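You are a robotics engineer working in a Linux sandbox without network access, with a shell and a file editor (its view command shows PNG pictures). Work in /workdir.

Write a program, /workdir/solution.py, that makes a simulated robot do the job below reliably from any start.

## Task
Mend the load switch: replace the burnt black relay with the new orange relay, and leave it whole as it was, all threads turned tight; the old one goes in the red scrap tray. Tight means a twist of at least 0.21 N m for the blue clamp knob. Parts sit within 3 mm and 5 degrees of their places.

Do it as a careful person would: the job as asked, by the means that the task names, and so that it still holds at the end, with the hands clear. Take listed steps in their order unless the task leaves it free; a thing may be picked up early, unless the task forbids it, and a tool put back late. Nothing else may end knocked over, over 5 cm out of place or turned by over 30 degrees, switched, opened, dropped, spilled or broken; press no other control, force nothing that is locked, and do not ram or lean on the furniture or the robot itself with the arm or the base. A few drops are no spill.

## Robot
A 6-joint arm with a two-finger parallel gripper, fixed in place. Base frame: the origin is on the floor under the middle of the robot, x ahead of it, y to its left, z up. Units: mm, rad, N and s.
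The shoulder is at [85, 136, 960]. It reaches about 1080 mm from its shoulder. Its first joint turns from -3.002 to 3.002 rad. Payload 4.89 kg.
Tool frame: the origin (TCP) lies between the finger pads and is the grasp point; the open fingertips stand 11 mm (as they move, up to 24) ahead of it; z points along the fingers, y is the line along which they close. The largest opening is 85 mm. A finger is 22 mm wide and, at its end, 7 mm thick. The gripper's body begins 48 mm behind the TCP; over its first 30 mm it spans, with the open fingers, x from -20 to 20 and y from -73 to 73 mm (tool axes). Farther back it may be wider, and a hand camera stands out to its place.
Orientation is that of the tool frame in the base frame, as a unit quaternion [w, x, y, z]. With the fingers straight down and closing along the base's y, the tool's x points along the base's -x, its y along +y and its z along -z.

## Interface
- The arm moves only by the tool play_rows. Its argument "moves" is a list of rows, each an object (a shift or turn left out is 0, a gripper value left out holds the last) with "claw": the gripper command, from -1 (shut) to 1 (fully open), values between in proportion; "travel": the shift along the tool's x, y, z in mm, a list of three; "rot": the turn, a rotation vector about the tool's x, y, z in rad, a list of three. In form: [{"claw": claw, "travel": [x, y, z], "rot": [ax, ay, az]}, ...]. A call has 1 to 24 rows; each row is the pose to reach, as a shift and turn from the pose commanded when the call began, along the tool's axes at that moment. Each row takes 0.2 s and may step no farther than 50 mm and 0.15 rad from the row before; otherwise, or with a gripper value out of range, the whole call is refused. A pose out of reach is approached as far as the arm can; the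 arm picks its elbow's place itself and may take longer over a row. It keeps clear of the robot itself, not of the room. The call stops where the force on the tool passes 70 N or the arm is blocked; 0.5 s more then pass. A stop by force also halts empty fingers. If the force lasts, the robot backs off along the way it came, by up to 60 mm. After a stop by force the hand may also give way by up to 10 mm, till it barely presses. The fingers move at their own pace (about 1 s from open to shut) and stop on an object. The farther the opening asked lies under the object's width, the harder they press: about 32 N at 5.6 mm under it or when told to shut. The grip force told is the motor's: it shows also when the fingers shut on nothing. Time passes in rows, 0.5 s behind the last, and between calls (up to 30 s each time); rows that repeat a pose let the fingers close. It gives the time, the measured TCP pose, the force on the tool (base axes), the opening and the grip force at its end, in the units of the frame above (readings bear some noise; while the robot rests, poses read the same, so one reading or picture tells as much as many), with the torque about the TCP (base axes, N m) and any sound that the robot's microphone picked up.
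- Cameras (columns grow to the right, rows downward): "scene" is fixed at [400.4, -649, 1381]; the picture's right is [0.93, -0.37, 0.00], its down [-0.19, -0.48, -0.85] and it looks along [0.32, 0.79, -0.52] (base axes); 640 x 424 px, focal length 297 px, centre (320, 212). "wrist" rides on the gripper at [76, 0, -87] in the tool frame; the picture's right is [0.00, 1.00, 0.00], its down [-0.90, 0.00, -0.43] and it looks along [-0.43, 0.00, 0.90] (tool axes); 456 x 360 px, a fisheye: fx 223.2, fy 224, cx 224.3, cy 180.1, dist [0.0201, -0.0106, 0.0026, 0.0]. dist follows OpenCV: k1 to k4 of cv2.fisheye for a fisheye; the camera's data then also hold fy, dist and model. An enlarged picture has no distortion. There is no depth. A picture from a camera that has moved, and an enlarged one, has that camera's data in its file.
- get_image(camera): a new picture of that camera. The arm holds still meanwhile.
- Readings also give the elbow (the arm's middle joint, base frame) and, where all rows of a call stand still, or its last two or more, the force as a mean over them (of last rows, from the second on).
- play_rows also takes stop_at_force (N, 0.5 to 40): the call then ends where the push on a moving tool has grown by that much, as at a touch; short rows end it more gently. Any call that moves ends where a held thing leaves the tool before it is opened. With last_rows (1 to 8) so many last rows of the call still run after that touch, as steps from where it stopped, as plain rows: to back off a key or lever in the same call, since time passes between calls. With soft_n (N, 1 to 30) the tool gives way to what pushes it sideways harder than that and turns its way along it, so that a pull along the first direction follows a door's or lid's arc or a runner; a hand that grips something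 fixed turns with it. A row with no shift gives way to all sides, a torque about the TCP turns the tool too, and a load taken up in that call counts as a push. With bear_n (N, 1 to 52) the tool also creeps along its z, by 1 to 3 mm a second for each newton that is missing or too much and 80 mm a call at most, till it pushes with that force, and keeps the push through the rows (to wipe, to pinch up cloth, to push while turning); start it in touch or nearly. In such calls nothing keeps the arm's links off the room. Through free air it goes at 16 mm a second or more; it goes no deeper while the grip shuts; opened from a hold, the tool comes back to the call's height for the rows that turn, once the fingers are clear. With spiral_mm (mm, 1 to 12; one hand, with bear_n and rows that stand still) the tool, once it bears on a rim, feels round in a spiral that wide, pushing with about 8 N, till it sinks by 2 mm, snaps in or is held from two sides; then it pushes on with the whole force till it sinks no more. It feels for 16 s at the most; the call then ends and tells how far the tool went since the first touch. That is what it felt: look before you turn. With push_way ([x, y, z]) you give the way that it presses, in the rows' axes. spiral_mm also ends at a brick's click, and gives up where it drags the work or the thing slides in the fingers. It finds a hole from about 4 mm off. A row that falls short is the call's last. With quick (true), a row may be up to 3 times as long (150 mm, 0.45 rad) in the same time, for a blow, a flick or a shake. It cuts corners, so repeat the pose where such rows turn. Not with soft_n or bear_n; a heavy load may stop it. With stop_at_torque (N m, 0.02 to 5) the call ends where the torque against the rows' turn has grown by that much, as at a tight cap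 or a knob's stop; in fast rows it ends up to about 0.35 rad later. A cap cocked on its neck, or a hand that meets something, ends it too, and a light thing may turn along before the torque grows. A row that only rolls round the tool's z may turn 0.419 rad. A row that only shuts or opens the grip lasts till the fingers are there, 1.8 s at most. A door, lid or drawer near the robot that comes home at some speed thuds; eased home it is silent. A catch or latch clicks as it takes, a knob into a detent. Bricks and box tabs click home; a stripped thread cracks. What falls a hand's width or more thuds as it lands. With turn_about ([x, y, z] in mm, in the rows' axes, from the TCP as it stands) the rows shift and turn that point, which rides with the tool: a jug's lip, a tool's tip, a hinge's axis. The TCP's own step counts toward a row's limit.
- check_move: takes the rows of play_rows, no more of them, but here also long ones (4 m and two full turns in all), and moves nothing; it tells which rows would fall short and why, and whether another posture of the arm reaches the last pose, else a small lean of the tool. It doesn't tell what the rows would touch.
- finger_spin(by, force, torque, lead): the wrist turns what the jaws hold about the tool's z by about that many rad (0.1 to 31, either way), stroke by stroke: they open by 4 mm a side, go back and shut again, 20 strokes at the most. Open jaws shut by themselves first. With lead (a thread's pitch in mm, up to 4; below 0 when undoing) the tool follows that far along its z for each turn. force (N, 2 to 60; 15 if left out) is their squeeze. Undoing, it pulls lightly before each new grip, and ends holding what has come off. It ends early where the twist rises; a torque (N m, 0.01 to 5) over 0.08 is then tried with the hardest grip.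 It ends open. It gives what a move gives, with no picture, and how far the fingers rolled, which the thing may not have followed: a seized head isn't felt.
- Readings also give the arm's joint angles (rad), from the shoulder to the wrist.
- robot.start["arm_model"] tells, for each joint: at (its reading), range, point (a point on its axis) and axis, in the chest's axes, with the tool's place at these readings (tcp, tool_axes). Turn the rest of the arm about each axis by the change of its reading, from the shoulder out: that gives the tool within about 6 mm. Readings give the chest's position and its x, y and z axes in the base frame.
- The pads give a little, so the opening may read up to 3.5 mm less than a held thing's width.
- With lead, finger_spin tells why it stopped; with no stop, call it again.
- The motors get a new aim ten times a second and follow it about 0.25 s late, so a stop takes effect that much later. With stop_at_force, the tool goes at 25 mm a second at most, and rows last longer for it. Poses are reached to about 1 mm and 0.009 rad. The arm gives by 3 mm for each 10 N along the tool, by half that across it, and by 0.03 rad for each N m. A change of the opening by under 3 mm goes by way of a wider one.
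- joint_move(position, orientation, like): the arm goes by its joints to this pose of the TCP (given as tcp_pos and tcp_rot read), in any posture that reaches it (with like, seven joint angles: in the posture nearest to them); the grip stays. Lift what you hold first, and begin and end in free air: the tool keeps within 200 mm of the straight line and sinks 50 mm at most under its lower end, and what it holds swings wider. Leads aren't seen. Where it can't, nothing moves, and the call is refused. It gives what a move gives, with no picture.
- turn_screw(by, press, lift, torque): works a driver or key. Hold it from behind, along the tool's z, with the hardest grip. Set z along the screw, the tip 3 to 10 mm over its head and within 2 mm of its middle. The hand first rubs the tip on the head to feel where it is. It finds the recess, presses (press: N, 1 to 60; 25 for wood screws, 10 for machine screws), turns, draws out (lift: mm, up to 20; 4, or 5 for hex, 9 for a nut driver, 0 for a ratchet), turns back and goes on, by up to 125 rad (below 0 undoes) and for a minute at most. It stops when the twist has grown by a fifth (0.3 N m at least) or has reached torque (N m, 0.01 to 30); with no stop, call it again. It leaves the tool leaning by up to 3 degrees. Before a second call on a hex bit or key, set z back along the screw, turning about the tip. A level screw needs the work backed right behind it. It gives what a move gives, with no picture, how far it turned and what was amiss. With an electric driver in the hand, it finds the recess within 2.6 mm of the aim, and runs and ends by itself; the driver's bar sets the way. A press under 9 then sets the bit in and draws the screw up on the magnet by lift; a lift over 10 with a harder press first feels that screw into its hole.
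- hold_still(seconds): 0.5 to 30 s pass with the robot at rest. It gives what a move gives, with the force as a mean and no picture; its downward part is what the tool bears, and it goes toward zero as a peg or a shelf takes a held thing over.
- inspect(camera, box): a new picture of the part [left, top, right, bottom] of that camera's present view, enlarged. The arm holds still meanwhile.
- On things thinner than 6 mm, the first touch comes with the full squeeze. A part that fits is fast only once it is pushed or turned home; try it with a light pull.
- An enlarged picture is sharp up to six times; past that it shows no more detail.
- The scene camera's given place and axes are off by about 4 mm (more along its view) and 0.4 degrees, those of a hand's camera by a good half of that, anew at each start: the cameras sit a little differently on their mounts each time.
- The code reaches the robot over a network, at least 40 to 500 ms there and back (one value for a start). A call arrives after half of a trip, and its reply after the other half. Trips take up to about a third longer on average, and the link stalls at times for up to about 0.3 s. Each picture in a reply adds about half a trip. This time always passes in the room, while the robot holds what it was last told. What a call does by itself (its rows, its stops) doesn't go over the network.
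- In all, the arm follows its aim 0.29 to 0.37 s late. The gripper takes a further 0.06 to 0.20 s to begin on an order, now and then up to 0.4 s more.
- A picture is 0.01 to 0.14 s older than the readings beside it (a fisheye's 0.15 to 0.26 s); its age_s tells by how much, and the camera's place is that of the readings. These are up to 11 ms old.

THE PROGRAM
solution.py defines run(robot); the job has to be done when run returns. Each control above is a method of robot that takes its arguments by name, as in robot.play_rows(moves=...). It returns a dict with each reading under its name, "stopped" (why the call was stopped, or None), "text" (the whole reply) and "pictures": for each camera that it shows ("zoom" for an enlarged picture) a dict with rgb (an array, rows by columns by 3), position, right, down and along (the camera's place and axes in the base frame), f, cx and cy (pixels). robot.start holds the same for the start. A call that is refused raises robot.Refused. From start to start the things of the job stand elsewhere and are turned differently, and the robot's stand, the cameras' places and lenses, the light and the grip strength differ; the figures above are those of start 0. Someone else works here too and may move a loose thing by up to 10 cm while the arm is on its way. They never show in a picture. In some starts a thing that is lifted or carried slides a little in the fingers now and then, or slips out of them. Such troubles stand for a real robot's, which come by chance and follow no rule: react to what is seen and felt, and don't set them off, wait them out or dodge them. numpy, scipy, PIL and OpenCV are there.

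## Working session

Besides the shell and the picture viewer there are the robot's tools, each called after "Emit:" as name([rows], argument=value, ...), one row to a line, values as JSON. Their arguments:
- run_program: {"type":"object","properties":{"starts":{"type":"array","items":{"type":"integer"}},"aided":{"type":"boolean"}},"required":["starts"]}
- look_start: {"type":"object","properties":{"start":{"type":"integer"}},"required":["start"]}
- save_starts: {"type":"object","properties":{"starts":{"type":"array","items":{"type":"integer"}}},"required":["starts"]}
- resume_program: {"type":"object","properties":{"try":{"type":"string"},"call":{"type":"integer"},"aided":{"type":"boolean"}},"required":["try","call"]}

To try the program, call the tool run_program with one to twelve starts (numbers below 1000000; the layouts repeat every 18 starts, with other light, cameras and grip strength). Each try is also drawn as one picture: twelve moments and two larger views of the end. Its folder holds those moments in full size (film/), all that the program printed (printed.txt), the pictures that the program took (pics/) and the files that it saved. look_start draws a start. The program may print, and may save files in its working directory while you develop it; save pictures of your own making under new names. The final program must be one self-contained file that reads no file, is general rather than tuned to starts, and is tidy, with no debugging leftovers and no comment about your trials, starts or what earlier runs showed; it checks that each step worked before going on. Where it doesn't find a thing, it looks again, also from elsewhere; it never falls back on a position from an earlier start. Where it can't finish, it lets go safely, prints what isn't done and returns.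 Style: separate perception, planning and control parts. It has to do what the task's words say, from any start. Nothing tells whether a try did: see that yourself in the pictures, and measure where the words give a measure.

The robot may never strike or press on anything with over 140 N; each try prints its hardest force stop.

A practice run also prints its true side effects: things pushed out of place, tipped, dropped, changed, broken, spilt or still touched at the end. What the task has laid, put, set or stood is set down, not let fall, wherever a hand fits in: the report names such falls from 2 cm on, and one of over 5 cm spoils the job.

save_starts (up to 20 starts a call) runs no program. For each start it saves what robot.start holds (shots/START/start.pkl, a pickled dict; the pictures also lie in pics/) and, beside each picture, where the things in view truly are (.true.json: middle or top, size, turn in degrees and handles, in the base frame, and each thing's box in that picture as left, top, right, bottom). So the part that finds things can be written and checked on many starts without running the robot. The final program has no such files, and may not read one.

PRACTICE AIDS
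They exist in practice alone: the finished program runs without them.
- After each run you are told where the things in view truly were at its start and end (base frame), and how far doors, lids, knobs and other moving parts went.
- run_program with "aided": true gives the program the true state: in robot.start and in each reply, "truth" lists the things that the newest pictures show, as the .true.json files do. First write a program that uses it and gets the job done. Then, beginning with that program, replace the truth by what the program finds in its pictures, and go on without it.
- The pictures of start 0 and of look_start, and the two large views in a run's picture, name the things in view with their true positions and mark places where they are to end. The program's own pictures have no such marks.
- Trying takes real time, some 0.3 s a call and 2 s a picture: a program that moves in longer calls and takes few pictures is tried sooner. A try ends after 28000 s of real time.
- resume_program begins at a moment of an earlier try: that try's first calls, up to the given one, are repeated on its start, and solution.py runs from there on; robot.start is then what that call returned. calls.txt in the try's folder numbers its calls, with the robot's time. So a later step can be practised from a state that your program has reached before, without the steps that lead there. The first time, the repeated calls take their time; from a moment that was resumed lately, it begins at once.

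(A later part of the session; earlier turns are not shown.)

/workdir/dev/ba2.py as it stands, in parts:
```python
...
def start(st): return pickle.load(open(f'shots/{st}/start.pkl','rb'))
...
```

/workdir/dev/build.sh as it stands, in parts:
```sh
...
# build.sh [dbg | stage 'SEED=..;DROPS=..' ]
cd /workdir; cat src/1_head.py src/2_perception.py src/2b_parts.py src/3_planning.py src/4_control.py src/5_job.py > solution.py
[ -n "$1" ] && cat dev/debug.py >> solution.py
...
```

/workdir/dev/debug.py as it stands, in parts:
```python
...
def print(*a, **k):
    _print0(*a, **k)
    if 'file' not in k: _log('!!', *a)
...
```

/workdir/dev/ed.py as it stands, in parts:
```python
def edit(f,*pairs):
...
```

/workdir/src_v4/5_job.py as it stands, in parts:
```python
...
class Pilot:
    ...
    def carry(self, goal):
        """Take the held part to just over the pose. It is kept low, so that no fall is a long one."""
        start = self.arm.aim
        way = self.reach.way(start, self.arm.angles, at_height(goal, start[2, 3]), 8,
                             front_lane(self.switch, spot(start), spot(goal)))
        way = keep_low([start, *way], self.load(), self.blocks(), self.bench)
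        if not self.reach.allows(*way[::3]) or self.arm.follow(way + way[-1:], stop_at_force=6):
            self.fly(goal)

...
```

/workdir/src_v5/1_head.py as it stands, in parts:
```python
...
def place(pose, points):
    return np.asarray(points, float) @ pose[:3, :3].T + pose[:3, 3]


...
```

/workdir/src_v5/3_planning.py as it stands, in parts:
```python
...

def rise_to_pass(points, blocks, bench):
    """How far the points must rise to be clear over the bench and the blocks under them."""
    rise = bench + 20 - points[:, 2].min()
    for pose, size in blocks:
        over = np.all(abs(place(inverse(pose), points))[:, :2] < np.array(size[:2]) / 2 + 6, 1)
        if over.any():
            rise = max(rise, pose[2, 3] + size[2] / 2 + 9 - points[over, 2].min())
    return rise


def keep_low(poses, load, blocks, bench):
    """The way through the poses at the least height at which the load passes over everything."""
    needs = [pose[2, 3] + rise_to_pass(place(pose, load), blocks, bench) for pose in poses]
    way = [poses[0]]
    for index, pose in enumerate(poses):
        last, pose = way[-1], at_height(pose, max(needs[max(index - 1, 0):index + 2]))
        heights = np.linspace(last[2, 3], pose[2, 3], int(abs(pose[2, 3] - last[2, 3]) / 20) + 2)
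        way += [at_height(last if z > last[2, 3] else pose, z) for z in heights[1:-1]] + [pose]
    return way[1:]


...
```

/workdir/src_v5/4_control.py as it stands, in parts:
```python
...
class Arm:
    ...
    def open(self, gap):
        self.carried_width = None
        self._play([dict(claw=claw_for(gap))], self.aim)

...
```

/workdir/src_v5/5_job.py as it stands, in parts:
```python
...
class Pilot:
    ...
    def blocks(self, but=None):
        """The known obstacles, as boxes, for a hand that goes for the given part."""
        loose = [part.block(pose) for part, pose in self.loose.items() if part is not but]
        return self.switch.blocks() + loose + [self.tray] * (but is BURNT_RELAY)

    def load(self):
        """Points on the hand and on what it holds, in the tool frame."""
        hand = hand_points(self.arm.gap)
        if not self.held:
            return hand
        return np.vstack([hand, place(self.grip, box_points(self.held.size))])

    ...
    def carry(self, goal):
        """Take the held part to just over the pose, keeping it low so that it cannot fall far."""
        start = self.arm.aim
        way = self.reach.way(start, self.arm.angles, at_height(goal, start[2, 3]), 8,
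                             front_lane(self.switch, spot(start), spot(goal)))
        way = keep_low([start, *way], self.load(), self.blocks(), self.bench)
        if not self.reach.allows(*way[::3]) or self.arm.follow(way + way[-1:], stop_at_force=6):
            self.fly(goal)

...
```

Emit:
run_program(starts=[306], aided=true)

```text
start 306: the program ran to its end; ended at 510 s after 207 calls; force stops 0; side effects: none; picture: runs/030_start306/film.png
truly, at the start (base frame, mm): clamp bar middle [527.0, 555.0, 874.0], turned -45.0 degrees; orange relay middle [487.0, 595.0, 852.0], turned -45.0 degrees; orange relay middle [511.0, 571.0, 852.0], turned -45.0 degrees; orange relay middle [267.0, 650.0, 817.0], turned 178.0 degrees; orange relay middle [566.0, 515.0, 852.0], turned -45.0 degrees; blue clamp knob middle [527.0, 555.0, 887.0], turned -45.0 degrees; burnt black relay middle [543.0, 539.0, 852.0], turned -45.0 degrees; red scrap tray top [689.0, 392.0, 804.0], turned -45.0 degrees; red scrap tray middle [689.0, 392.0, 805.0], turned -45.0 degrees
truly, at the end (base frame, mm): clamp bar middle [527.0, 554.0, 874.0], turned -45.0 degrees; orange relay middle [487.0, 593.0, 852.0], turned -44.0 degrees; orange relay middle [511.0, 570.0, 852.0], turned -44.0 degrees; orange relay middle [544.0, 538.0, 852.0], turned 136.0 degrees; orange relay middle [567.0, 515.0, 852.0], turned -44.0 degrees; blue clamp knob middle [527.0, 554.0, 887.0], turned -6.0 degrees; burnt black relay middle [691.0, 397.0, 821.0], turned -45.0 degrees; red scrap tray top [689.0, 392.0, 804.0], turned -45.0 degrees; load switch middle [527.0, 554.0, 845.0], turned -44.0 degrees; spare radio module with the yellow sticker middle [575.0, 695.0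, 807.0], turned -48.0 degrees; spare radio module with the orange sticker middle [610.0, 726.0, 807.0], turned -44.0 degrees; black module tray middle [608.0, 728.0, 804.0], turned -45.0 degrees; coin cell tester middle [721.0, 608.0, 811.0], turned -45.0 degrees; blue spares tray middle [371.0, 711.0, 805.0], turned -45.0 degrees; red scrap tray middle [689.0, 392.0, 805.0], turned -45.0 degrees; spare radio module with the blue sticker middle [646.0, 757.0, 807.0], turned -40.0 degrees
truly, parts that move: jig clamp turns from 0 (shut) to 105 (open) degrees: 105 at the start, 105 to 105 on the way, 105 at the end
The knob is tight with 0.41 N m.
The switch is mended.
END t 508.8 calls 207 pics 29
```

```bash
cd /workdir; paste <(grep -v play_rows runs/029_start306/calls.txt | grep '^[0-9]') <(ls runs/029_start306/pics/*.png | xargs -n1 basename | tail -n +3); head -3 runs/029_start306/calls.txt; sed -n 114,142p runs/029_start306/calls.txt | tr '\n' ';'; cat dev/lib.py | head -40; grep -n "mount_new_relay" -A45 runs/030_start306/log.txt | cut -c1-200
```

```text
1 0.2 s get_image	001_scene.png
3 4.8 s get_image	003_wrist.png
5 9.6 s inspect	006_zoom.png
7 14.4 s inspect	008_zoom.png
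9 19.4 s inspect	011_zoom.png
11 21.9 s inspect	014_zoom.png
13 26.6 s get_image	016_wrist.png
15 31.1 s inspect	019_zoom.png
51 135.2 s inspect	071_zoom.png
57 147.7 s get_image	078_wrist.png
59 152.1 s inspect	081_zoom.png
66 170.7 s inspect	090_zoom.png
72 183.3 s get_image	097_wrist.png
74 187.8 s get_image	099_wrist.png
76 191.2 s inspect	101_zoom.png
89 226.3 s get_image	117_wrist.png
91 231.2 s inspect	119_zoom.png
96 241.0 s inspect	125_zoom.png
105 260.0 s get_image	135_wrist.png
107 262.8 s inspect	137_zoom.png
112 272.8 s inspect	143_zoom.png
117 295.0 s inspect	149_zoom.png
118 295.6 s inspect	150_zoom.png
128 313.0 s inspect	161_zoom.png
133 322.0 s inspect	167_zoom.png
137 334.5 s inspect	171_zoom.png
138 335.1 s inspect	172_zoom.png
147 353.2 s inspect	182_zoom.png
152 361.6 s inspect	188_zoom.png
159 382.0 s inspect	196_zoom.png
160 382.6 s inspect	197_zoom.png
174 417.5 s inspect	212_zoom.png
234 542.4 s get_image	277_wrist.png
1 0.2 s get_image
2 4.5 s play_rows
3 4.8 s get_image
114 278.2 s play_rows;115 287.5 s play_rows;116 294.6 s play_rows;117 295.0 s inspect;118 295.6 s inspect;119 297.0 s play_rows;120 298.4 s play_rows;121 300.1 s play_rows;122 303.5 s play_rows;123 305.7 s play_rows;124 307.1 s play_rows;125 308.7 s play_rows;126 310.4 s play_rows;127 312.6 s play_rows;128 313.0 s inspect;129 315.7 s play_rows;130 317.4 s play_rows;131 319.4 s play_rows;132 321.6 s play_rows;133 322.0 s inspect;134 324.4 s play_rows;135 326.2 s play_rows;136 334.1 s play_rows;137 334.5 s inspect;138 335.1 s inspect;139 336.4 s play_rows;140 337.9 s play_rows;141 339.6 s play_rows;142 341.2 s play_rows;import sys,time,glob,pickle,json; sys.path.insert(0,'/workdir/dev')
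exec(''.join(open('/workdir/src/'+f).read() for f in('1_head.py','2_perception.py','2b_parts.py','3_planning.py')))
from mont import mont
np.set_printoptions(precision=2,suppress=True,linewidth=170)
def V(pat):
    out=[]
    for f in sorted(glob.glob('/workdir/runs/'+pat+'*.pkl')):
        d=pickle.load(open(f,'rb')); v=View(d['pic'],d['gains'],d['tool'],d['offset']).remount(d['mount']); v.d=d; v.sw=d['switch'] is not None and (Switch(d['switch'],d['state'][0],0,{p for p in (KNOB,BAR,NEW_RELAY,BURNT_RELAY) if p.name in d['state'][1]}) if d.get('state') else Switch(d['switch'],23,0,set())); v.name=f.split('runs/')[1][:-4]; out.append(v)
    return out
def draw(v,part=None,T=None,im=None):
    im=v.rgb.clip(0,255).astype(np.uint8).copy() if im is None else im
    if T is not None:
        for p in v.project(place(T,visible_edges(v,T,part)[0])): cv2.circle(im,tuple((p*16).clip(-9999,19999).astype(int).tolist()),10,(0,255,255),-1,cv2.LINE_AA,4)
    return im
def tr(v,name): return [t for t in v.d['truth'] or [] if t['name'].startswith(name)]
def ps(T): return 'None' if T is None else '%s y%.1f t%.1f'%(spot(T),np.degrees(yaw_of(T)),np.degrees(np.arccos(np.clip(T[2,2],-1,1))))
101:== mount_new_relay
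102-  c91  232.8 fly>move n17 [-247.3 -118.1  129.8] y-87 e [1.5 0.7 0.2] F [ 0.6  0.3 -0.3] M0.02 g 84.7   
103-v016_look_at [('orange ', [267.0, 650.0, 817.0], 178.0, 0)]
104-    fit_resting [267.2 649.5 817.4] y178.3 t0.0
105-  c93  237.8 fly>move n14 [-249.9 -117.2  129.1] y-2 e [-0.2  1.1 -0.6] F [ 0.2 -0.2 -0.2] M0.02 g 59.8   
106-  c94  239.6 close_on>open n1 [-250.  -117.1  129.2] y-2 e [-0.2  1.  -0.7] F [0.  0.2 0.6] M-0.03 g 39.9   
107-  c95  241.6 descend>move n5 [-250.3 -116.2   69.3] y-2 e [ 0.2  0.  -0.8] F [ 0.4  0.2 -0.5] M0.00 g 39.9   
108-  c96  242.8 descend>feel n1 [-250.3 -116.2   68. ] y-2 e [ 0.2  0.  -1. ] F [ 0.5 -0.2 -0.1] M0.01 g 39.9   
109-v017_close_on [('orange ', [267.0, 650.0, 817.0], 178.0, 0)]
110-    refit [266.8 649.4 817. ] y178.2 t0.0
111-  c98  246.4 close_on>feel n10 [-249.8 -116.6   37.6] y-2 e [ 0.8  0.6 -0.1] F [0.  0.7 0.1] M0.02 g 39.9   
112-  c99  248.4 close_on>shut n2 [-249.8 -116.6   37.8] y-2 e [ 0.8  0.6 -0.3] F [-0.5  0.2  1.1] M-0.02 g 26.8   
113-  c100  258.1 over_switch>carry n24 [-81.6 -69.8  81.4] y-25 e [ 1.1  0.5 -1.1] F [ 0.8 -0.2 -0.8] M-0.01 g 26.8   
114-  c101  265.4 over_switch>carry n20 [24.2 -0.4 87.5] y-45 e [ 0.4  0.4 -0.2] F [ 1.1  0.2 -0.1] M-0.04 g 26.8   
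115-v018_over_switch []
116-    fit_switch [526.5 554.9 799.4] y-45.0 t0.0
117-v019_gauge [('orange ', [543.0, 538.0, 865.0], 135.0, 0), ('orange ', [566.0, 515.0, 852.0], -45.0, 0)]
118-    fit_held ('[-0.8  0.  19.8] y-180.0 t179.9', '->', '[-0.7  0.2 23.4] y-179.9 t178.4', 'world', '[542.5 538.1 863.9] y135.4 t1.5')
119-  c104  267.8 insert>feel n1 [24.7 -0.5 88.3] y-45 e [ 0.3  0.7 -1.1] F [0.4 0.  0. ] M-0.02 g 26.8   
120-  c105  269.0 insert>feel n1 [25.2  0.  85.9] y-45 e [ 0.8  0.1 -1.1] F [-0.8  0.6 -0.1] M0.00 g 26.8   
121-  c106  270.6 insert>settle n3 [24.   0.6 84.6] y-45 e [-0.4 -0.5  0.2] F [-0.8  0.8 -0.2] M0.02 g 26.8   
122-  c107  274.0 insert>feel n12 [23.7  0.1 74.1] y-45 e [-0.7  0.  -3.2] F [-1.2  1.8 -1.6] M-0.01 g 26.8 snap stopped in row 12: TOUCH 
123:  c108  276.2 mount_new_relay>bear n6 [23.6  0.1 74. ] y-45 e [-0.1 -0.   0.1] F [-3.  -2.1 11.9] M0.00 g 26.8   ['mean force: [-3.15, -1.11, 11.42]', "joints allow a turn about the tool's z of: [
124:  c109  277.6 mount_new_relay>bear n2 [23.6  0.1 74. ] y-45 e [0.1 0.  5.4] F [-1.3  1.3  3.7] M0.04 g 26.8   
125-  c110  279.3 let_go>open n1 [24.3  0.4 73.2] y-45 e [ 0.7 -0.3  0.8] F [ 0.4  0.  -0.8] M-0.01 g 39.7   
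126-== mount_bar
127-  c111  280.9 fly>move n3 [ 24.2   0.5 128.3] y-45 e [ 0.6 -0.4  0.5] F [-0.5 -0.2  0.2] M-0.01 g 39.9   
128-  c112  283.2 fly>move n6 [-23.6 -96.2 129.8] y-46 e [0.2 0.6 0.2] F [-0.8  0.2 -0.8] M-0.01 g 85.3   
129-v020_look_at [('clamp b', [442.0, 504.0, 805.0], -45.0, 0)]
130-    fit_bar [442.2 503.7 805.2] y-45.3 t0.6
131-  c114  286.3 fly>move n3 [-22.5 -95.7 128. ] y-46 e [ 0.9 -0.1  0.5] F [ 0.  -0.4 -0.4] M-0.01 g 60.0   
132-  c115  287.9 close_on>open n1 [-22.5 -95.7 128. ] y-46 e [ 0.9 -0.1  0.5] F [ 0.1 -0.7  0.4] M0.04 g 31.4   
133-  c116  290.0 descend>move n5 [-22.5 -95.5  68.9] y-46 e [ 0.9 -0.3 -0.4] F [-1.1  0.2 -0.7] M0.00 g 31.4   
134-  c117  292.2 descend>feel n6 [-22.9 -95.   43.3] y-46 e [ 0.5 -0.8 -0. ] F [0.4 0.9 0.3] M0.00 g 31.4   
135-v021_close_on [('clamp b', [442.0, 504.0, 805.0], -45.0, 0)]
136-    fit_bar [441.9 503.8 805.1] y-45.2 t0.6
137-    refit [441.9 503.8 805.1] y-45.2 t0.6
138-  c119  294.6 close_on>settle n3 [-23.8 -95.6  43. ] y-46 e [-0.1 -0.3  0.3] F [ 1.1 -0.8  0.5] M0.02 g 31.4   
139-  c120  296.8 close_on>feel n6 [-23.3 -96.1  24.9] y-46 e [0.4 0.2 0.5] F [-0.8  0.3 -0.1] M0.03 g 31.4   
140-  c121  298.6 close_on>shut n2 [-23.4 -96.2  24.8] y-46 e [0.3 0.3 0.6] F [-1.1 -0.3  0.6] M0.00 g 18.0   
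141-  c122  306.2 over_switch>carry n16 [  1.    0.3 123.4] y-45 e [ 0.5 -0.3  0.5] F [-0.1 -0.3 -1.1] M-0.02 g 18.0   
142-v022_over_switch []
143-    fit_switch [527.  554.8 799.4] y-45.0 t0.0
144-v023_gauge [('clamp b', [527.0, 555.0, 904.0], -45.0, 1), ('orange ', [510.0, 571.0, 852.0], -45.0, 0), ('orange ', [543.0, 539.0, 852.0], 135.0, 0)]
145-    fit_held ('[-0.3  0.  19. ] y-0.0 t179.1', '->', '[-0.3  0.1 19.3] y-0.1 t179.0', 'world', '[526.9 554.8 903.7] y-45.0 t0.2')
146-  c125  308.6 insert>feel n1 [  0.6   0.  123.6] y-45 e [-0.   0.1  0.3] F [ 0.  -0.3 -0.1] M0.04 g 18.0   
147-  c126  310.0 insert>feel n2 [  1.7   0.3 118. ] y-45 e [ 1.1 -0.1  0.2] F [ 0.5  0.4 -2. ] M0.00 g 18.0   
148-  c127  311.7 insert>settle n3 [  0.5  -0.2 117.6] y-45 e [-0.1  0.4  0.6] F [ 0.2  0.9 -0.5] M-0.01 g 18.0   
149-  c128  317.4 insert>feel n24 [-0.  -0.1 93.9] y-45 e [-0.7  0.3 -3.5] F [ 0.  -0.2  0. ] M-0.01 g 18.0  stopped in row 24: TOUCH 
150-  c129  318.9 let_go>open n1 [-0.1 -0.6 94.2] y-45 e [-0.1  0.4 -0.3] F [-0.9 -0.6  0.8] M0.03 g 31.6   
151-== mount_knob
152-  c130  320.4 fly>move n2 [ -0.4  -0.6 128.9] y-45 e [-0.4  0.5 -0.3] F [ 0.   0.1 -1. ] M-0.01 g 31.6   
153-  c131  323.0 fly>move n8 [119.1 -96.2 129.6] y-88 e [-0.4  1.4  0.4] F [0.  0.  0.3] M0.03 g 85.3   
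154-v024_look_at [('blue cl', [545.0, 402.0, 808.0], 16.0, 0)]
155-    fit_resting [545.  401.8 808.3] y3.4 t0.0
156-  c133  326.1 fly>move n3 [120.1 -95.4 127.9] y-90 e [-0.6  0.4  0.6] F [0.2 0.3 0.2] M0.02 g 60.5   
157-  c134  327.7 close_on>open n1 [120.1 -95.5 127.9] y-90 e [-0.6  0.5  0.6] F [-0.3 -0.5  0.5] M0.02 g 43.3   
158-  c135  329.8 descend>move n5 [120.1 -96.1  67.3] y-90 e [-0.1  0.9  1.2] F [-0.5  0.5  0.1] M0.01 g 43.3   
159-  c136  331.7 descend>feel n4 [120.4 -96.   47.8] y-90 e [0.  0.6 1.1] F [0.1 0.  0.1] M-0.02 g 43.3   
160-v025_close_on [('blue cl', [545.0, 402.0, 808.0], 16.0, 0)]
161-    refit [544.9 402.1 808.2] y1.2 t0.0
162-  c138  333.9 close_on>settle n3 [119.9 -95.4  48.5] y-90 e [-0.5  0.5  0.4] F [-0.1  0.5 -0.2] M-0.02 g 43.3   
163-  c139  335.5 close_on>settle n3 [120.9 -94.5  48.9] y-90 e [-0.4 -0.8  0. ] F [ 0.6 -0.4  0.4] M0.00 g 43.3   
164-  c140  337.9 close_on>feel n7 [120.2 -95.5  28.6] y-90 e [-0.2  0.3 -0.2] F [-0.3  0.   0.4] M-0.03 g 43.3   
165-  c141  340.0 close_on>shut n2 [120.2 -95.5  28.7] y-90 e [-0.2  0.3 -0.3] F [-1.1  1.  -0.1] M0.03 g 29.0   
166-  c142  350.8 over_switch>carry n24 [  1.1  -0.2 129.5] y-45 e [ 1.3  0.2 -1.3] F [ 0.6 -0.1 -0.7] M0.00 g 28.2   
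167-  c143  352.0 over_switch>carry n1 [  1.1  -0.3 129.6] y-45 e [ 1.3  0.3 -1.4] F [ 0.5  0.1 -0.2] M0.04 g 28.2   
168-v026_over_switch []
169-    fit_switch [527.  554.6 799.4] y-44.9 t0.0
```

```bash
cd /workdir; sed -n 88,114p runs/029_start306/calls.txt | tr '\n' ';'; cat dev/mont.py; python3 dev/mont.py 3 420 runs/029_start306/pics/{125_zoom,135_wrist,137_zoom,143_zoom,149_zoom,150_zoom}.png; cat runs/029_start306/pics/135_wrist.json
```

```text
88 226.0 s play_rows;89 226.3 s get_image;90 230.9 s play_rows;91 231.2 s inspect;92 235.8 s play_rows;93 237.4 s play_rows;94 239.4 s play_rows;95 240.6 s play_rows;96 241.0 s inspect;97 242.8 s play_rows;98 245.8 s play_rows;99 247.6 s play_rows;100 250.4 s play_rows;101 252.4 s play_rows;102 254.0 s play_rows;103 255.3 s play_rows;104 259.7 s play_rows;105 260.0 s get_image;106 262.5 s play_rows;107 262.8 s inspect;108 267.6 s play_rows;109 269.3 s play_rows;110 271.3 s play_rows;111 272.4 s play_rows;112 272.8 s inspect;113 276.2 s play_rows;114 278.2 s play_rows;import sys,pickle,cv2,numpy as np
def mont(ims,out,cols=3,size=640,labels=None):
    rows=(len(ims)+cols-1)//cols
    sc=[size/im.shape[1] for im in ims]
    H=max(int(im.shape[0]*s) for im,s in zip(ims,sc))+1
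    M=np.zeros((rows*H,cols*size,3),np.uint8)
    for i,(im,s) in enumerate(zip(ims,sc)):
        im=cv2.resize(im,(size,int(im.shape[0]*s)),interpolation=cv2.INTER_CUBIC if s>1 else cv2.INTER_AREA)
        if labels: cv2.putText(im,labels[i],(4,16),0,0.5,(255,255,0),1)
        M[(i//cols)*H:(i//cols)*H+im.shape[0],(i%cols)*size:(i%cols+1)*size]=im
    cv2.imwrite(out,M[...,::-1])
if __name__=='__main__':
    cols,size=int(sys.argv[1]),int(sys.argv[2])
    fs=sys.argv[3:]
    ims=[pickle.load(open(f,'rb'))['pic']['rgb'] if f.endswith('pkl') else cv2.imread(f)[...,::-1] for f in fs]
    mont(ims,'/workdir/pics/m.png',cols,size,['/'.join(f.split('/')[-3:]).replace('pics/','').replace('runs/','') for f in fs])
{"position": [258.7, 568.8, 1086.7], "right": [-0.9436, 0.3312, -0.0033], "down": [0.2973, 0.8512, 0.4325], "along": [0.1461, 0.407, -0.9017], "f": 223.2, "cx": 224.3, "cy": 180.1, "fy": 224.0, "dist": [0.0201, -0.0106, 0.0026, 0.0], "model": "fisheye", "age_s": 0.176}
```

View /workdir/pics/m.png

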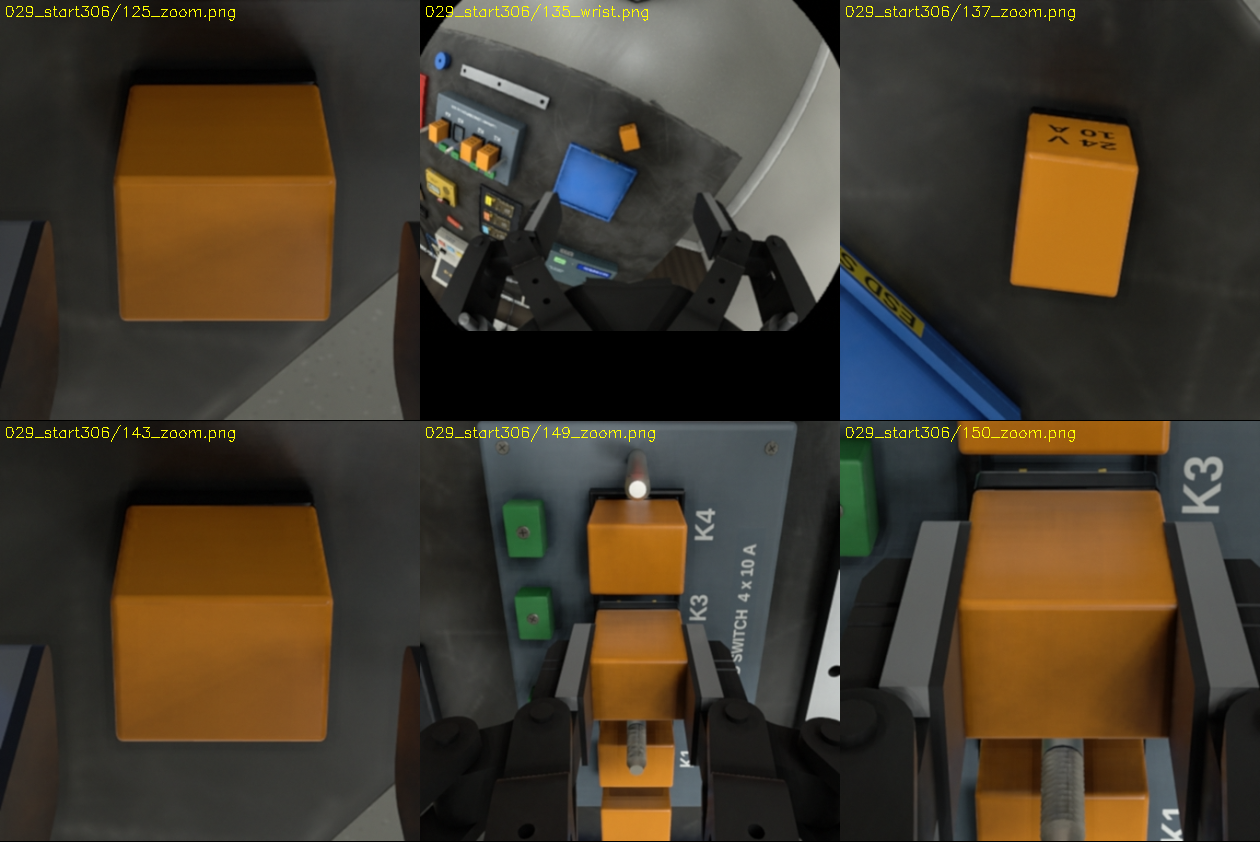

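```bash
cd /workdir; cat > solution.py <<'E'
def run(robot):
    print(robot.start['text'][:900])
E
```

```text
(no output)
```

Emit:
resume_program(try="029_start306", call=100)

```text
start 306: the program ran to its end; ended at 251 s after 0 calls; force stops 1, the hardest at 70 N; side effects: none; picture: runs/031_start306/film.png
truly, at the start (base frame, mm): clamp bar middle [527.0, 555.0, 874.0], turned -45.0 degrees; orange relay middle [487.0, 595.0, 852.0], turned -45.0 degrees; orange relay middle [511.0, 571.0, 852.0], turned -45.0 degrees; orange relay middle [267.0, 650.0, 817.0], turned 178.0 degrees; orange relay middle [566.0, 515.0, 852.0], turned -45.0 degrees; blue clamp knob middle [527.0, 555.0, 887.0], turned -45.0 degrees; burnt black relay middle [543.0, 539.0, 852.0], turned -45.0 degrees; red scrap tray top [689.0, 392.0, 804.0], turned -45.0 degrees; red scrap tray middle [689.0, 392.0, 805.0], turned -45.0 degrees
truly, at the end (base frame, mm): clamp bar middle [441.0, 504.0, 805.0], turned -45.0 degrees; orange relay middle [487.0, 595.0, 852.0], turned -45.0 degrees; orange relay middle [510.0, 571.0, 852.0], turned -45.0 degrees; orange relay middle [284.0, 640.0, 817.0], turned 175.0 degrees; orange relay middle [566.0, 515.0, 852.0], turned -45.0 degrees; blue clamp knob middle [540.0, 400.0, 808.0], turned 15.0 degrees; burnt black relay middle [688.0, 389.0, 821.0], turned -45.0 degrees; red scrap tray top [689.0, 392.0, 804.0], turned -45.0 degrees; blue spares tray middle [371.0, 711.0, 805.0], turned -45.0 degrees; load switch middle [527.0, 555.0, 845.0], turned -45.0 degrees; spare radio module with the yellow sticker middle [575.0, 695.0, 807.0], turned -48.0 degrees; spare radio module with the orange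 sticker middle [610.0, 726.0, 807.0], turned -44.0 degrees; black module tray middle [608.0, 728.0, 804.0], turned -45.0 degrees; module programming jig middle [495.0, 905.0, 823.0], turned -45.0 degrees; spare radio module with the blue sticker middle [646.0, 757.0, 807.0], turned -40.0 degrees; jig clamp middle [511.0, 969.0, 881.0], turned to 105.0 degrees (shut 0.0, open 105.0)
truly, parts that move: START key slides from 0 (shut) to 2 (open) mm: -0 at the start, -0 to -0 on the way, -0 at the end; jig clamp turns from 0 (shut) to 105 (open) degrees: 105 at the start, 105 to 105 on the way, 105 at the end
clock: 250.4
tcp_pos: [282.6, 639.7, 856.3]
tcp_rot: [-0.002, 0.999, -0.04, 0.0]
force: [0.4, 0.3, -0.7]
moment: [-0.02, 0.02, 0.02]
finger_gap: 27.7
gripper_force: 0.0
joint angles: [1.037, 0.588, 0.0, 1.564, 2.155, 1.569, -2.023]
elbow: [174.5, 207.4, 1313.4]
joints allow a turn about the tool's z of: [5.061, -1.047]
chest position: [0.2, -0.0, 959.9]
chest axes: [[1.0, 0.0, -0.0001], [0.0, 1.0, -0.0001], [0.0001, 0.0001, 1.0]]
stops so far: 1, the hardest at 70 N
stopped in row 5: the force on the tool passed its limit at 70 N (the readings are from after the stop); the commanded pose is now the measured one
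```

```bash
cd /workdir; python3 - <<'E'
exec(open('dev/ed.py').read())
edit('3_planning.py',
'''def rise_to_pass(points, blocks, bench):
    """How far the points must rise to be clear over the bench and the blocks under them."""
    rise = bench + 20 - points[:, 2].min()
''','''def rise_to_pass(points, blocks, lowest):
    """How far the points must rise to be over the lowest height and the blocks under them."""
    rise = lowest - points[:, 2].min()
''',
'''def keep_low(poses, load, blocks, bench):''','''def keep_low(poses, load, blocks, lowest):''',
'''rise_to_pass(place(pose, load), blocks, bench)''','''rise_to_pass(place(pose, load), blocks, lowest)''')
edit('5_job.py',
'''        """Take the held part to just over the pose, keeping it low so that it cannot fall far."""
        start = self.arm.aim
''','''        """Take the held part to just over the pose.

        It is kept so low that it cannot fall far, yet high enough to fall clear of the fingers."""
        start, lowest = self.arm.aim, self.bench + max(20, 0.8 * self.held.height)
''',
'''self.load(), self.blocks(), self.bench)''','''self.load(), self.blocks(), lowest)''')
E
dev/build.sh stage "DROPS=dict(remove_bar=1, scrap_burnt_relay=1, mount_bar=1, mount_new_relay=1); P_DROP=0.9; TRIES=6; SEED=41; PICS=False; UNTIL='mount_knob'"
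```

```text
1972 solution.py
```

Emit:
run_program(starts=[108,109,111,112,113,114], aided=true)

```text
start 108: the program ran to its end; ended at 469 s after 229 calls; force stops 0; side effects: none; picture: runs/032_start108/film.png
truly, at the start (base frame, mm): clamp bar middle [527.0, 555.0, 874.0], turned -45.0 degrees; orange relay middle [487.0, 595.0, 852.0], turned -45.0 degrees; orange relay middle [511.0, 571.0, 852.0], turned -45.0 degrees; orange relay middle [267.0, 650.0, 817.0], turned 178.0 degrees; orange relay middle [566.0, 515.0, 852.0], turned -45.0 degrees; blue clamp knob middle [527.0, 555.0, 887.0], turned -45.0 degrees; burnt black relay middle [543.0, 539.0, 852.0], turned -45.0 degrees; red scrap tray top [689.0, 392.0, 804.0], turned -45.0 degrees; red scrap tray middle [689.0, 392.0, 805.0], turned -45.0 degrees; load switch middle [527.0, 555.0, 845.0], turned -45.0 degrees
truly, at the end (base frame, mm): clamp bar middle [527.0, 554.0, 874.0], turned -45.0 degrees; orange relay middle [487.0, 595.0, 852.0], turned -45.0 degrees; orange relay middle [510.0, 571.0, 852.0], turned -45.0 degrees; orange relay middle [543.0, 539.0, 852.0], turned 135.0 degrees; orange relay middle [566.0, 515.0, 852.0], turned -45.0 degrees; blue clamp knob middle [549.0, 395.0, 808.0], turned 28.0 degrees; burnt black relay middle [686.0, 390.0, 821.0], turned -45.0 degrees; red scrap tray top [689.0, 392.0, 804.0], turned -45.0 degrees; load switch middle [527.0, 555.0, 845.0], turned -45.0 degrees; spare radio module with the yellow sticker middle [575.0, 695.0, 807.0], turned -48.0 degrees; tester contact arm middle [711.0, 632.0, 834.0], turned to -40.0 degrees (shut -40.0, open 0.0); spare radio module with the orange sticker middle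 [610.0, 726.0, 807.0], turned -44.0 degrees; black module tray middle [608.0, 728.0, 804.0], turned -45.0 degrees; coin cell tester middle [721.0, 608.0, 811.0], turned -45.0 degrees; blue spares tray middle [371.0, 711.0, 805.0], turned -45.0 degrees; red scrap tray middle [689.0, 392.0, 805.0], turned -45.0 degrees
truly, parts that move: jig clamp turns from 0 (shut) to 105 (open) degrees: 105 at the start, 105 to 105 on the way, 105 at the end; tester contact arm turns from -40 (shut) to 0 (open) degrees: -40 at the start, -40 to -40 on the way, -40 at the end
remove bar: the part slipped out of the fingers
DROP clamp bar [([-0.0, -132.0, 6.0], 17.0, 0)]
scrap burnt relay: the part slipped out of the fingers
DROP burnt relay [([79.0, -39.0, 52.0], 2.0, 0)]
mount new relay: the new relay is no longer where it was
mount new relay: the part slipped out of the fingers
DROP new relay [([32.0, -86.0, 11.0], -88.0, 90)]
mount bar: the part slipped out of the fingers
DROP clamp bar [([3.0, -89.0, 6.0], 4.0, 180)]

END t 469.2 calls 229 pics 46

start 109: the program ran to its end; ended at 521 s after 257 calls; force stops 0; side effects: none; picture: runs/032_start109/film.png
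truly, at the start (base frame, mm): clamp bar middle [633.0, 520.0, 874.0], turned -45.0 degrees; orange relay middle [593.0, 560.0, 852.0], turned -45.0 degrees; orange relay middle [616.0, 536.0, 852.0], turned -45.0 degrees; orange relay middle [378.0, 621.0, 817.0], turned -122.0 degrees; orange relay middle [672.0, 480.0, 852.0], turned -45.0 degrees; blue clamp knob middle [633.0, 520.0, 887.0], turned -45.0 degrees; burnt black relay middle [649.0, 504.0, 852.0], turned -45.0 degrees; red scrap tray top [795.0, 357.0, 804.0], turned -45.0 degrees
truly, at the end (base frame, mm): clamp bar middle [633.0, 520.0, 874.0], turned -45.0 degrees; orange relay middle [593.0, 559.0, 852.0], turned -45.0 degrees; orange relay middle [616.0, 536.0, 852.0], turned -45.0 degrees; orange relay middle [649.0, 504.0, 852.0], turned -45.0 degrees; orange relay middle [672.0, 480.0, 852.0], turned -45.0 degrees; blue clamp knob middle [649.0, 367.0, 808.0], turned 23.0 degrees; burnt black relay middle [797.0, 361.0, 814.0], turned 136.0 degrees; red scrap tray top [795.0, 357.0, 804.0], turned -45.0 degrees; load switch middle [633.0, 520.0, 845.0], turned -45.0 degrees; spare radio module with the yellow sticker middle [681.0, 660.0, 807.0], turned -48.0 degrees; tester contact arm middle [817.0, 597.0, 834.0], turned to -40.0 degrees (shut -40.0, open 0.0); spare radio module with the orange sticker middle [716.0, 691.0, 807.0], turned -44.0 degrees; black module tray middle [714.0, 693.0, 804.0], turned -45.0 degrees; coin cell tester middle [827.0, 573.0, 811.0], turned -45.0 degrees; blue spares tray middle [477.0, 675.0, 805.0], turned -45.0 degrees; red scrap tray middle [795.0, 357.0, 805.0], turned -45.0 degrees
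truly, parts that move: jig clamp turns from 0 (shut) to 105 (open) degrees: 105 at the start, 105 to 105 on the way, 105 at the end; START key slides from 0 (shut) to 2 (open) mm: -0 at the start, -0 to -0 on the way, -0 at the end; jig turn catch turns from 0 (shut) to 90 (open) degrees: 90 at the start, 90 to 90 on the way, 90 at the end; tester contact arm turns from -40 (shut) to 0 (open) degrees: -40 at the start, -40 to -40 on the way, -40 at the end
remove bar: the part slipped out of the fingers
DROP clamp bar [([0.0, 1.0, 74.0], 0.0, 0)]
scrap burnt relay: the part slipped out of the fingers
DROP burnt relay [([124.0, -37.0, 10.0], 178.0, 90)]
mount new relay: the new relay is no longer where it was
mount new relay: the part slipped out of the fingers
DROP new relay [([-268.0, -89.0, 17.0], -63.0, 0)]
mount bar: the part slipped out of the fingers
DROP clamp bar [([1.0, -31.0, 39.0], 0.0, 0)]

END t 520.7 calls 257 pics 49

start 111: the program ran to its end; ended at 527 s after 245 calls; force stops 0; side effects: none; picture: runs/032_start111/film.png
truly, at the start (base frame, mm): clamp bar middle [633.0, 590.0, 874.0], turned -45.0 degrees; orange relay middle [593.0, 630.0, 852.0], turned -45.0 degrees; orange relay middle [617.0, 607.0, 852.0], turned -45.0 degrees; orange relay middle [359.0, 717.0, 817.0], turned 128.0 degrees; orange relay middle [672.0, 551.0, 852.0], turned -45.0 degrees; blue clamp knob middle [633.0, 590.0, 887.0], turned -45.0 degrees; burnt black relay middle [649.0, 574.0, 852.0], turned -45.0 degrees; red scrap tray top [795.0, 428.0, 804.0], turned -45.0 degrees
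truly, at the end (base frame, mm): clamp bar middle [632.0, 590.0, 874.0], turned -45.0 degrees; orange relay middle [593.0, 630.0, 852.0], turned -45.0 degrees; orange relay middle [617.0, 607.0, 852.0], turned -45.0 degrees; orange relay middle [649.0, 574.0, 852.0], turned 135.0 degrees; orange relay middle [672.0, 551.0, 852.0], turned -45.0 degrees; blue clamp knob middle [650.0, 437.0, 808.0], turned 22.0 degrees; burnt black relay middle [789.0, 428.0, 821.0], turned -45.0 degrees; red scrap tray top [796.0, 428.0, 804.0], turned -45.0 degrees; load switch middle [633.0, 590.0, 845.0], turned -45.0 degrees; spare radio module with the yellow sticker middle [681.0, 730.0, 807.0], turned -48.0 degrees; tester contact arm middle [817.0, 667.0, 834.0], turned to -40.0 degrees (shut -40.0, open 0.0); spare radio module with the orange sticker middle [716.0, 762.0, 807.0], turned -44.0 degrees; black module tray middle [714.0, 764.0, 804.0], turned -45.0 degrees; coin cell tester middle [827.0, 643.0, 811.0], turned -45.0 degrees; blue spares tray middle [477.0, 746.0, 805.0], turned -45.0 degrees; red scrap tray middle [796.0, 428.0, 805.0], turned -45.0 degrees
truly, parts that move: START key slides from 0 (shut) to 2 (open) mm: -0 at the start, -0 to -0 on the way, -0 at the end; tester contact arm turns from -40 (shut) to 0 (open) degrees: -40 at the start, -40 to -40 on the way, -40 at the end; jig clamp turns from 0 (shut) to 105 (open) degrees: 105 at the start, 105 to 105 on the way, 105 at the end; jig turn catch turns from 0 (shut) to 90 (open) degrees: 90 at the start, 90 to 90 on the way, 90 at the end
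scrap burnt relay: the part slipped out of the fingers
DROP burnt relay [([103.0, -45.0, 18.0], 0.0, 0)]
scrap burnt relay: the burnt relay is no longer where it was
mount new relay: the part slipped out of the fingers
DROP new relay [([-165.0, -78.0, 18.0], 175.0, 0)]
mount bar: the part slipped out of the fingers
DROP clamp bar [([-12.0, -76.0, 6.0], -4.0, 0)]

END t 527.2 calls 245 pics 55

start 112: the program ran to its end; ended at 592 s after 270 calls; force stops 0; side effects: none; picture: runs/032_start112/film.png
truly, at the start (base frame, mm): clamp bar middle [598.0, 484.0, 874.0], turned -45.0 degrees; orange relay middle [558.0, 524.0, 852.0], turned -45.0 degrees; orange relay middle [581.0, 501.0, 852.0], turned -45.0 degrees; orange relay middle [434.0, 701.0, 817.0], turned -174.0 degrees; orange relay middle [637.0, 445.0, 852.0], turned -45.0 degrees; blue clamp knob middle [598.0, 484.0, 887.0], turned -45.0 degrees; burnt black relay middle [614.0, 468.0, 852.0], turned -45.0 degrees; red scrap tray top [760.0, 322.0, 804.0], turned -45.0 degrees; load switch middle [598.0, 484.0, 845.0], turned -45.0 degrees; red scrap tray middle [760.0, 322.0, 805.0], turned -45.0 degrees
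truly, at the end (base frame, mm): clamp bar middle [596.0, 483.0, 874.0], turned -45.0 degrees; orange relay middle [558.0, 524.0, 852.0], turned -45.0 degrees; orange relay middle [581.0, 500.0, 852.0], turned -45.0 degrees; orange relay middle [613.0, 468.0, 852.0], turned -45.0 degrees; orange relay middle [637.0, 444.0, 852.0], turned -45.0 degrees; blue clamp knob middle [615.0, 331.0, 808.0], turned 23.0 degrees; burnt black relay middle [754.0, 322.0, 821.0], turned -45.0 degrees; red scrap tray top [760.0, 322.0, 804.0], turned -45.0 degrees; load switch middle [597.0, 484.0, 845.0], turned -45.0 degrees; spare radio module with the yellow sticker middle [646.0, 624.0, 807.0], turned -48.0 degrees; tester contact arm middle [782.0, 561.0, 834.0], turned to -40.0 degrees (shut -40.0, open 0.0); spare radio module with the orange sticker middle [681.0, 655.0, 807.0], turned -44.0 degrees; black module tray middle [679.0, 658.0, 804.0], turned -45.0 degrees; coin cell tester middle [792.0, 537.0, 811.0], turned -45.0 degrees; red scrap tray middle [760.0, 322.0, 805.0], turned -45.0 degrees; spare radio module with the blue sticker middle [716.0, 687.0, 807.0], turned -40.0 degrees
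truly, parts that move: top drawer unit drawer slides from 0 (shut) to 455 (open) mm: 0 at the start, 0 to 0 on the way, 0 at the end; START key slides from 0 (shut) to 2 (open) mm: -0 at the start, -0 to -0 on the way, -0 at the end; jig turn catch turns from 0 (shut) to 90 (open) degrees: 90 at the start, 90 to 90 on the way, 90 at the end; tester contact arm turns from -40 (shut) to 0 (open) degrees: -40 at the start, -40 to -40 on the way, -40 at the end
mount new relay: the part slipped out of the fingers
DROP new relay [([-212.0, -15.0, 14.0], 85.0, 90)]
mount new relay: the new relay is no longer where it was
mount new relay: the new relay is no longer where it was
mount new relay: the new relay is no longer where it was
mount new relay: the fingers met something beside the new relay
mount bar: the part slipped out of the fingers
DROP clamp bar [([-3.0, -47.0, 39.0], 0.0, 0)]
mount bar: the part slipped out of the fingers

END t 592.4 calls 270 pics 49

start 113: the program ran to its end; ended at 717 s after 352 calls; force stops 0; side effects: none; picture: runs/032_start113/film.png
truly, at the start (base frame, mm): clamp bar middle [562.0, 661.0, 874.0], turned -45.0 degrees; orange relay middle [523.0, 701.0, 852.0], turned -45.0 degrees; orange relay middle [546.0, 677.0, 852.0], turned -45.0 degrees; orange relay middle [594.0, 487.0, 817.0], turned 122.0 degrees; orange relay middle [602.0, 622.0, 852.0], turned -45.0 degrees; blue clamp knob middle [562.0, 661.0, 887.0], turned -45.0 degrees; burnt black relay middle [578.0, 645.0, 852.0], turned -45.0 degrees; red scrap tray top [725.0, 499.0, 804.0], turned -45.0 degrees
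truly, at the end (base frame, mm): clamp bar middle [562.0, 661.0, 874.0], turned -45.0 degrees; orange relay middle [522.0, 700.0, 852.0], turned -45.0 degrees; orange relay middle [546.0, 677.0, 852.0], turned -45.0 degrees; orange relay middle [578.0, 644.0, 852.0], turned -45.0 degrees; orange relay middle [601.0, 621.0, 852.0], turned -45.0 degrees; blue clamp knob middle [409.0, 677.0, 808.0], turned 2.0 degrees; burnt black relay middle [722.0, 497.0, 821.0], turned 45.0 degrees; red scrap tray top [725.0, 499.0, 804.0], turned -45.0 degrees; load switch middle [562.0, 661.0, 845.0], turned -45.0 degrees; spare radio module with the yellow sticker middle [610.0, 801.0, 807.0], turned -48.0 degrees; tester contact arm middle [746.0, 738.0, 834.0], turned to -40.0 degrees (shut -40.0, open 0.0); spare radio module with the orange sticker middle [646.0, 832.0, 807.0], turned -44.0 degrees; black module tray middle [643.0, 834.0, 804.0], turned -45.0 degrees; coin cell tester middle [757.0, 714.0, 811.0], turned -45.0 degrees; red scrap tray middle [725.0, 499.0, 805.0], turned -45.0 degrees; spare radio module with the blue sticker middle [681.0, 863.0, 807.0], turned -40.0 degrees
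truly, parts that move: tester contact arm turns from -40 (shut) to 0 (open) degrees: -40 at the start, -40 to -40 on the way, -40 at the end; START key slides from 0 (shut) to 2 (open) mm: -0 at the start, -0 to -0 on the way, -0 at the end; jig clamp turns from 0 (shut) to 105 (open) degrees: 105 at the start, 105 to 105 on the way, 105 at the end
remove bar: the part slipped out of the fingers
DROP clamp bar [([-0.0, -31.0, 39.0], 1.0, 0)]
remove bar: the part slipped out of the fingers
scrap burnt relay: the part slipped out of the fingers
DROP burnt relay [([39.0, -40.0, 51.0], 3.0, 0)]
mount new relay: the part slipped out of the fingers
DROP new relay [([26.0, -18.0, 53.0], 180.0, 66)]
mount new relay: the new relay is no longer where it was
mount new relay: the fingers did not get the new relay
mount new relay: the fingers did not get the new relay
mount bar: the fingers cannot get at the clamp bar
mount bar: the part slipped out of the fingers
DROP clamp bar [([-103.0, -70.0, 5.0], -1.0, 0)]
mount bar: the part slipped out of the fingers

END t 717.1 calls 352 pics 67

start 114: the program ran to its end; ended at 457 s after 225 calls; force stops 0; side effects: none; picture: runs/032_start114/film.png
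truly, at the start (base frame, mm): clamp bar middle [633.0, 520.0, 874.0], turned -45.0 degrees; orange relay middle [593.0, 559.0, 852.0], turned -45.0 degrees; orange relay middle [617.0, 536.0, 852.0], turned -45.0 degrees; orange relay middle [485.0, 555.0, 817.0], turned 93.0 degrees; orange relay middle [672.0, 480.0, 852.0], turned -45.0 degrees; blue clamp knob middle [633.0, 520.0, 887.0], turned -45.0 degrees; burnt black relay middle [649.0, 503.0, 852.0], turned -45.0 degrees; red scrap tray top [795.0, 357.0, 804.0], turned -45.0 degrees
truly, at the end (base frame, mm): clamp bar middle [632.0, 519.0, 874.0], turned -45.0 degrees; orange relay middle [593.0, 559.0, 852.0], turned -45.0 degrees; orange relay middle [616.0, 536.0, 852.0], turned -45.0 degrees; orange relay middle [649.0, 503.0, 852.0], turned 135.0 degrees; orange relay middle [672.0, 480.0, 852.0], turned -45.0 degrees; blue clamp knob middle [649.0, 367.0, 808.0], turned 23.0 degrees; burnt black relay middle [793.0, 357.0, 821.0], turned -45.0 degrees; red scrap tray top [796.0, 357.0, 804.0], turned -45.0 degrees; load switch middle [633.0, 520.0, 845.0], turned -45.0 degrees; spare radio module with the yellow sticker middle [681.0, 660.0, 807.0], turned -48.0 degrees; tester contact arm middle [817.0, 596.0, 834.0], turned to -40.0 degrees (shut -40.0, open 0.0); spare radio module with the orange sticker middle [716.0, 691.0, 807.0], turned -44.0 degrees; black module tray middle [714.0, 693.0, 804.0], turned -45.0 degrees; coin cell tester middle [827.0, 573.0, 811.0], turned -45.0 degrees; blue spares tray middle [477.0, 675.0, 805.0], turned -45.0 degrees; red scrap tray middle [796.0, 357.0, 805.0], turned -45.0 degrees
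truly, parts that move: tester contact arm turns from -40 (shut) to 0 (open) degrees: -40 at the start, -40 to -40 on the way, -40 at the end; top drawer unit drawer slides from 0 (shut) to 455 (open) mm: 0 at the start, 0 to 0 on the way, 0 at the end
remove bar: the part slipped out of the fingers
DROP clamp bar [([-16.0, -108.0, 5.0], -1.0, 0)]
scrap burnt relay: the part slipped out of the fingers
DROP burnt relay [([25.0, -42.0, 51.0], -1.0, 0)]
mount new relay: the part slipped out of the fingers
DROP new relay [([15.0, -77.0, 10.0], -56.0, 90)]
mount bar: the part slipped out of the fingers
DROP clamp bar [([-17.0, -108.0, 5.0], -1.0, 0)]

END t 457.3 calls 225 pics 42
```

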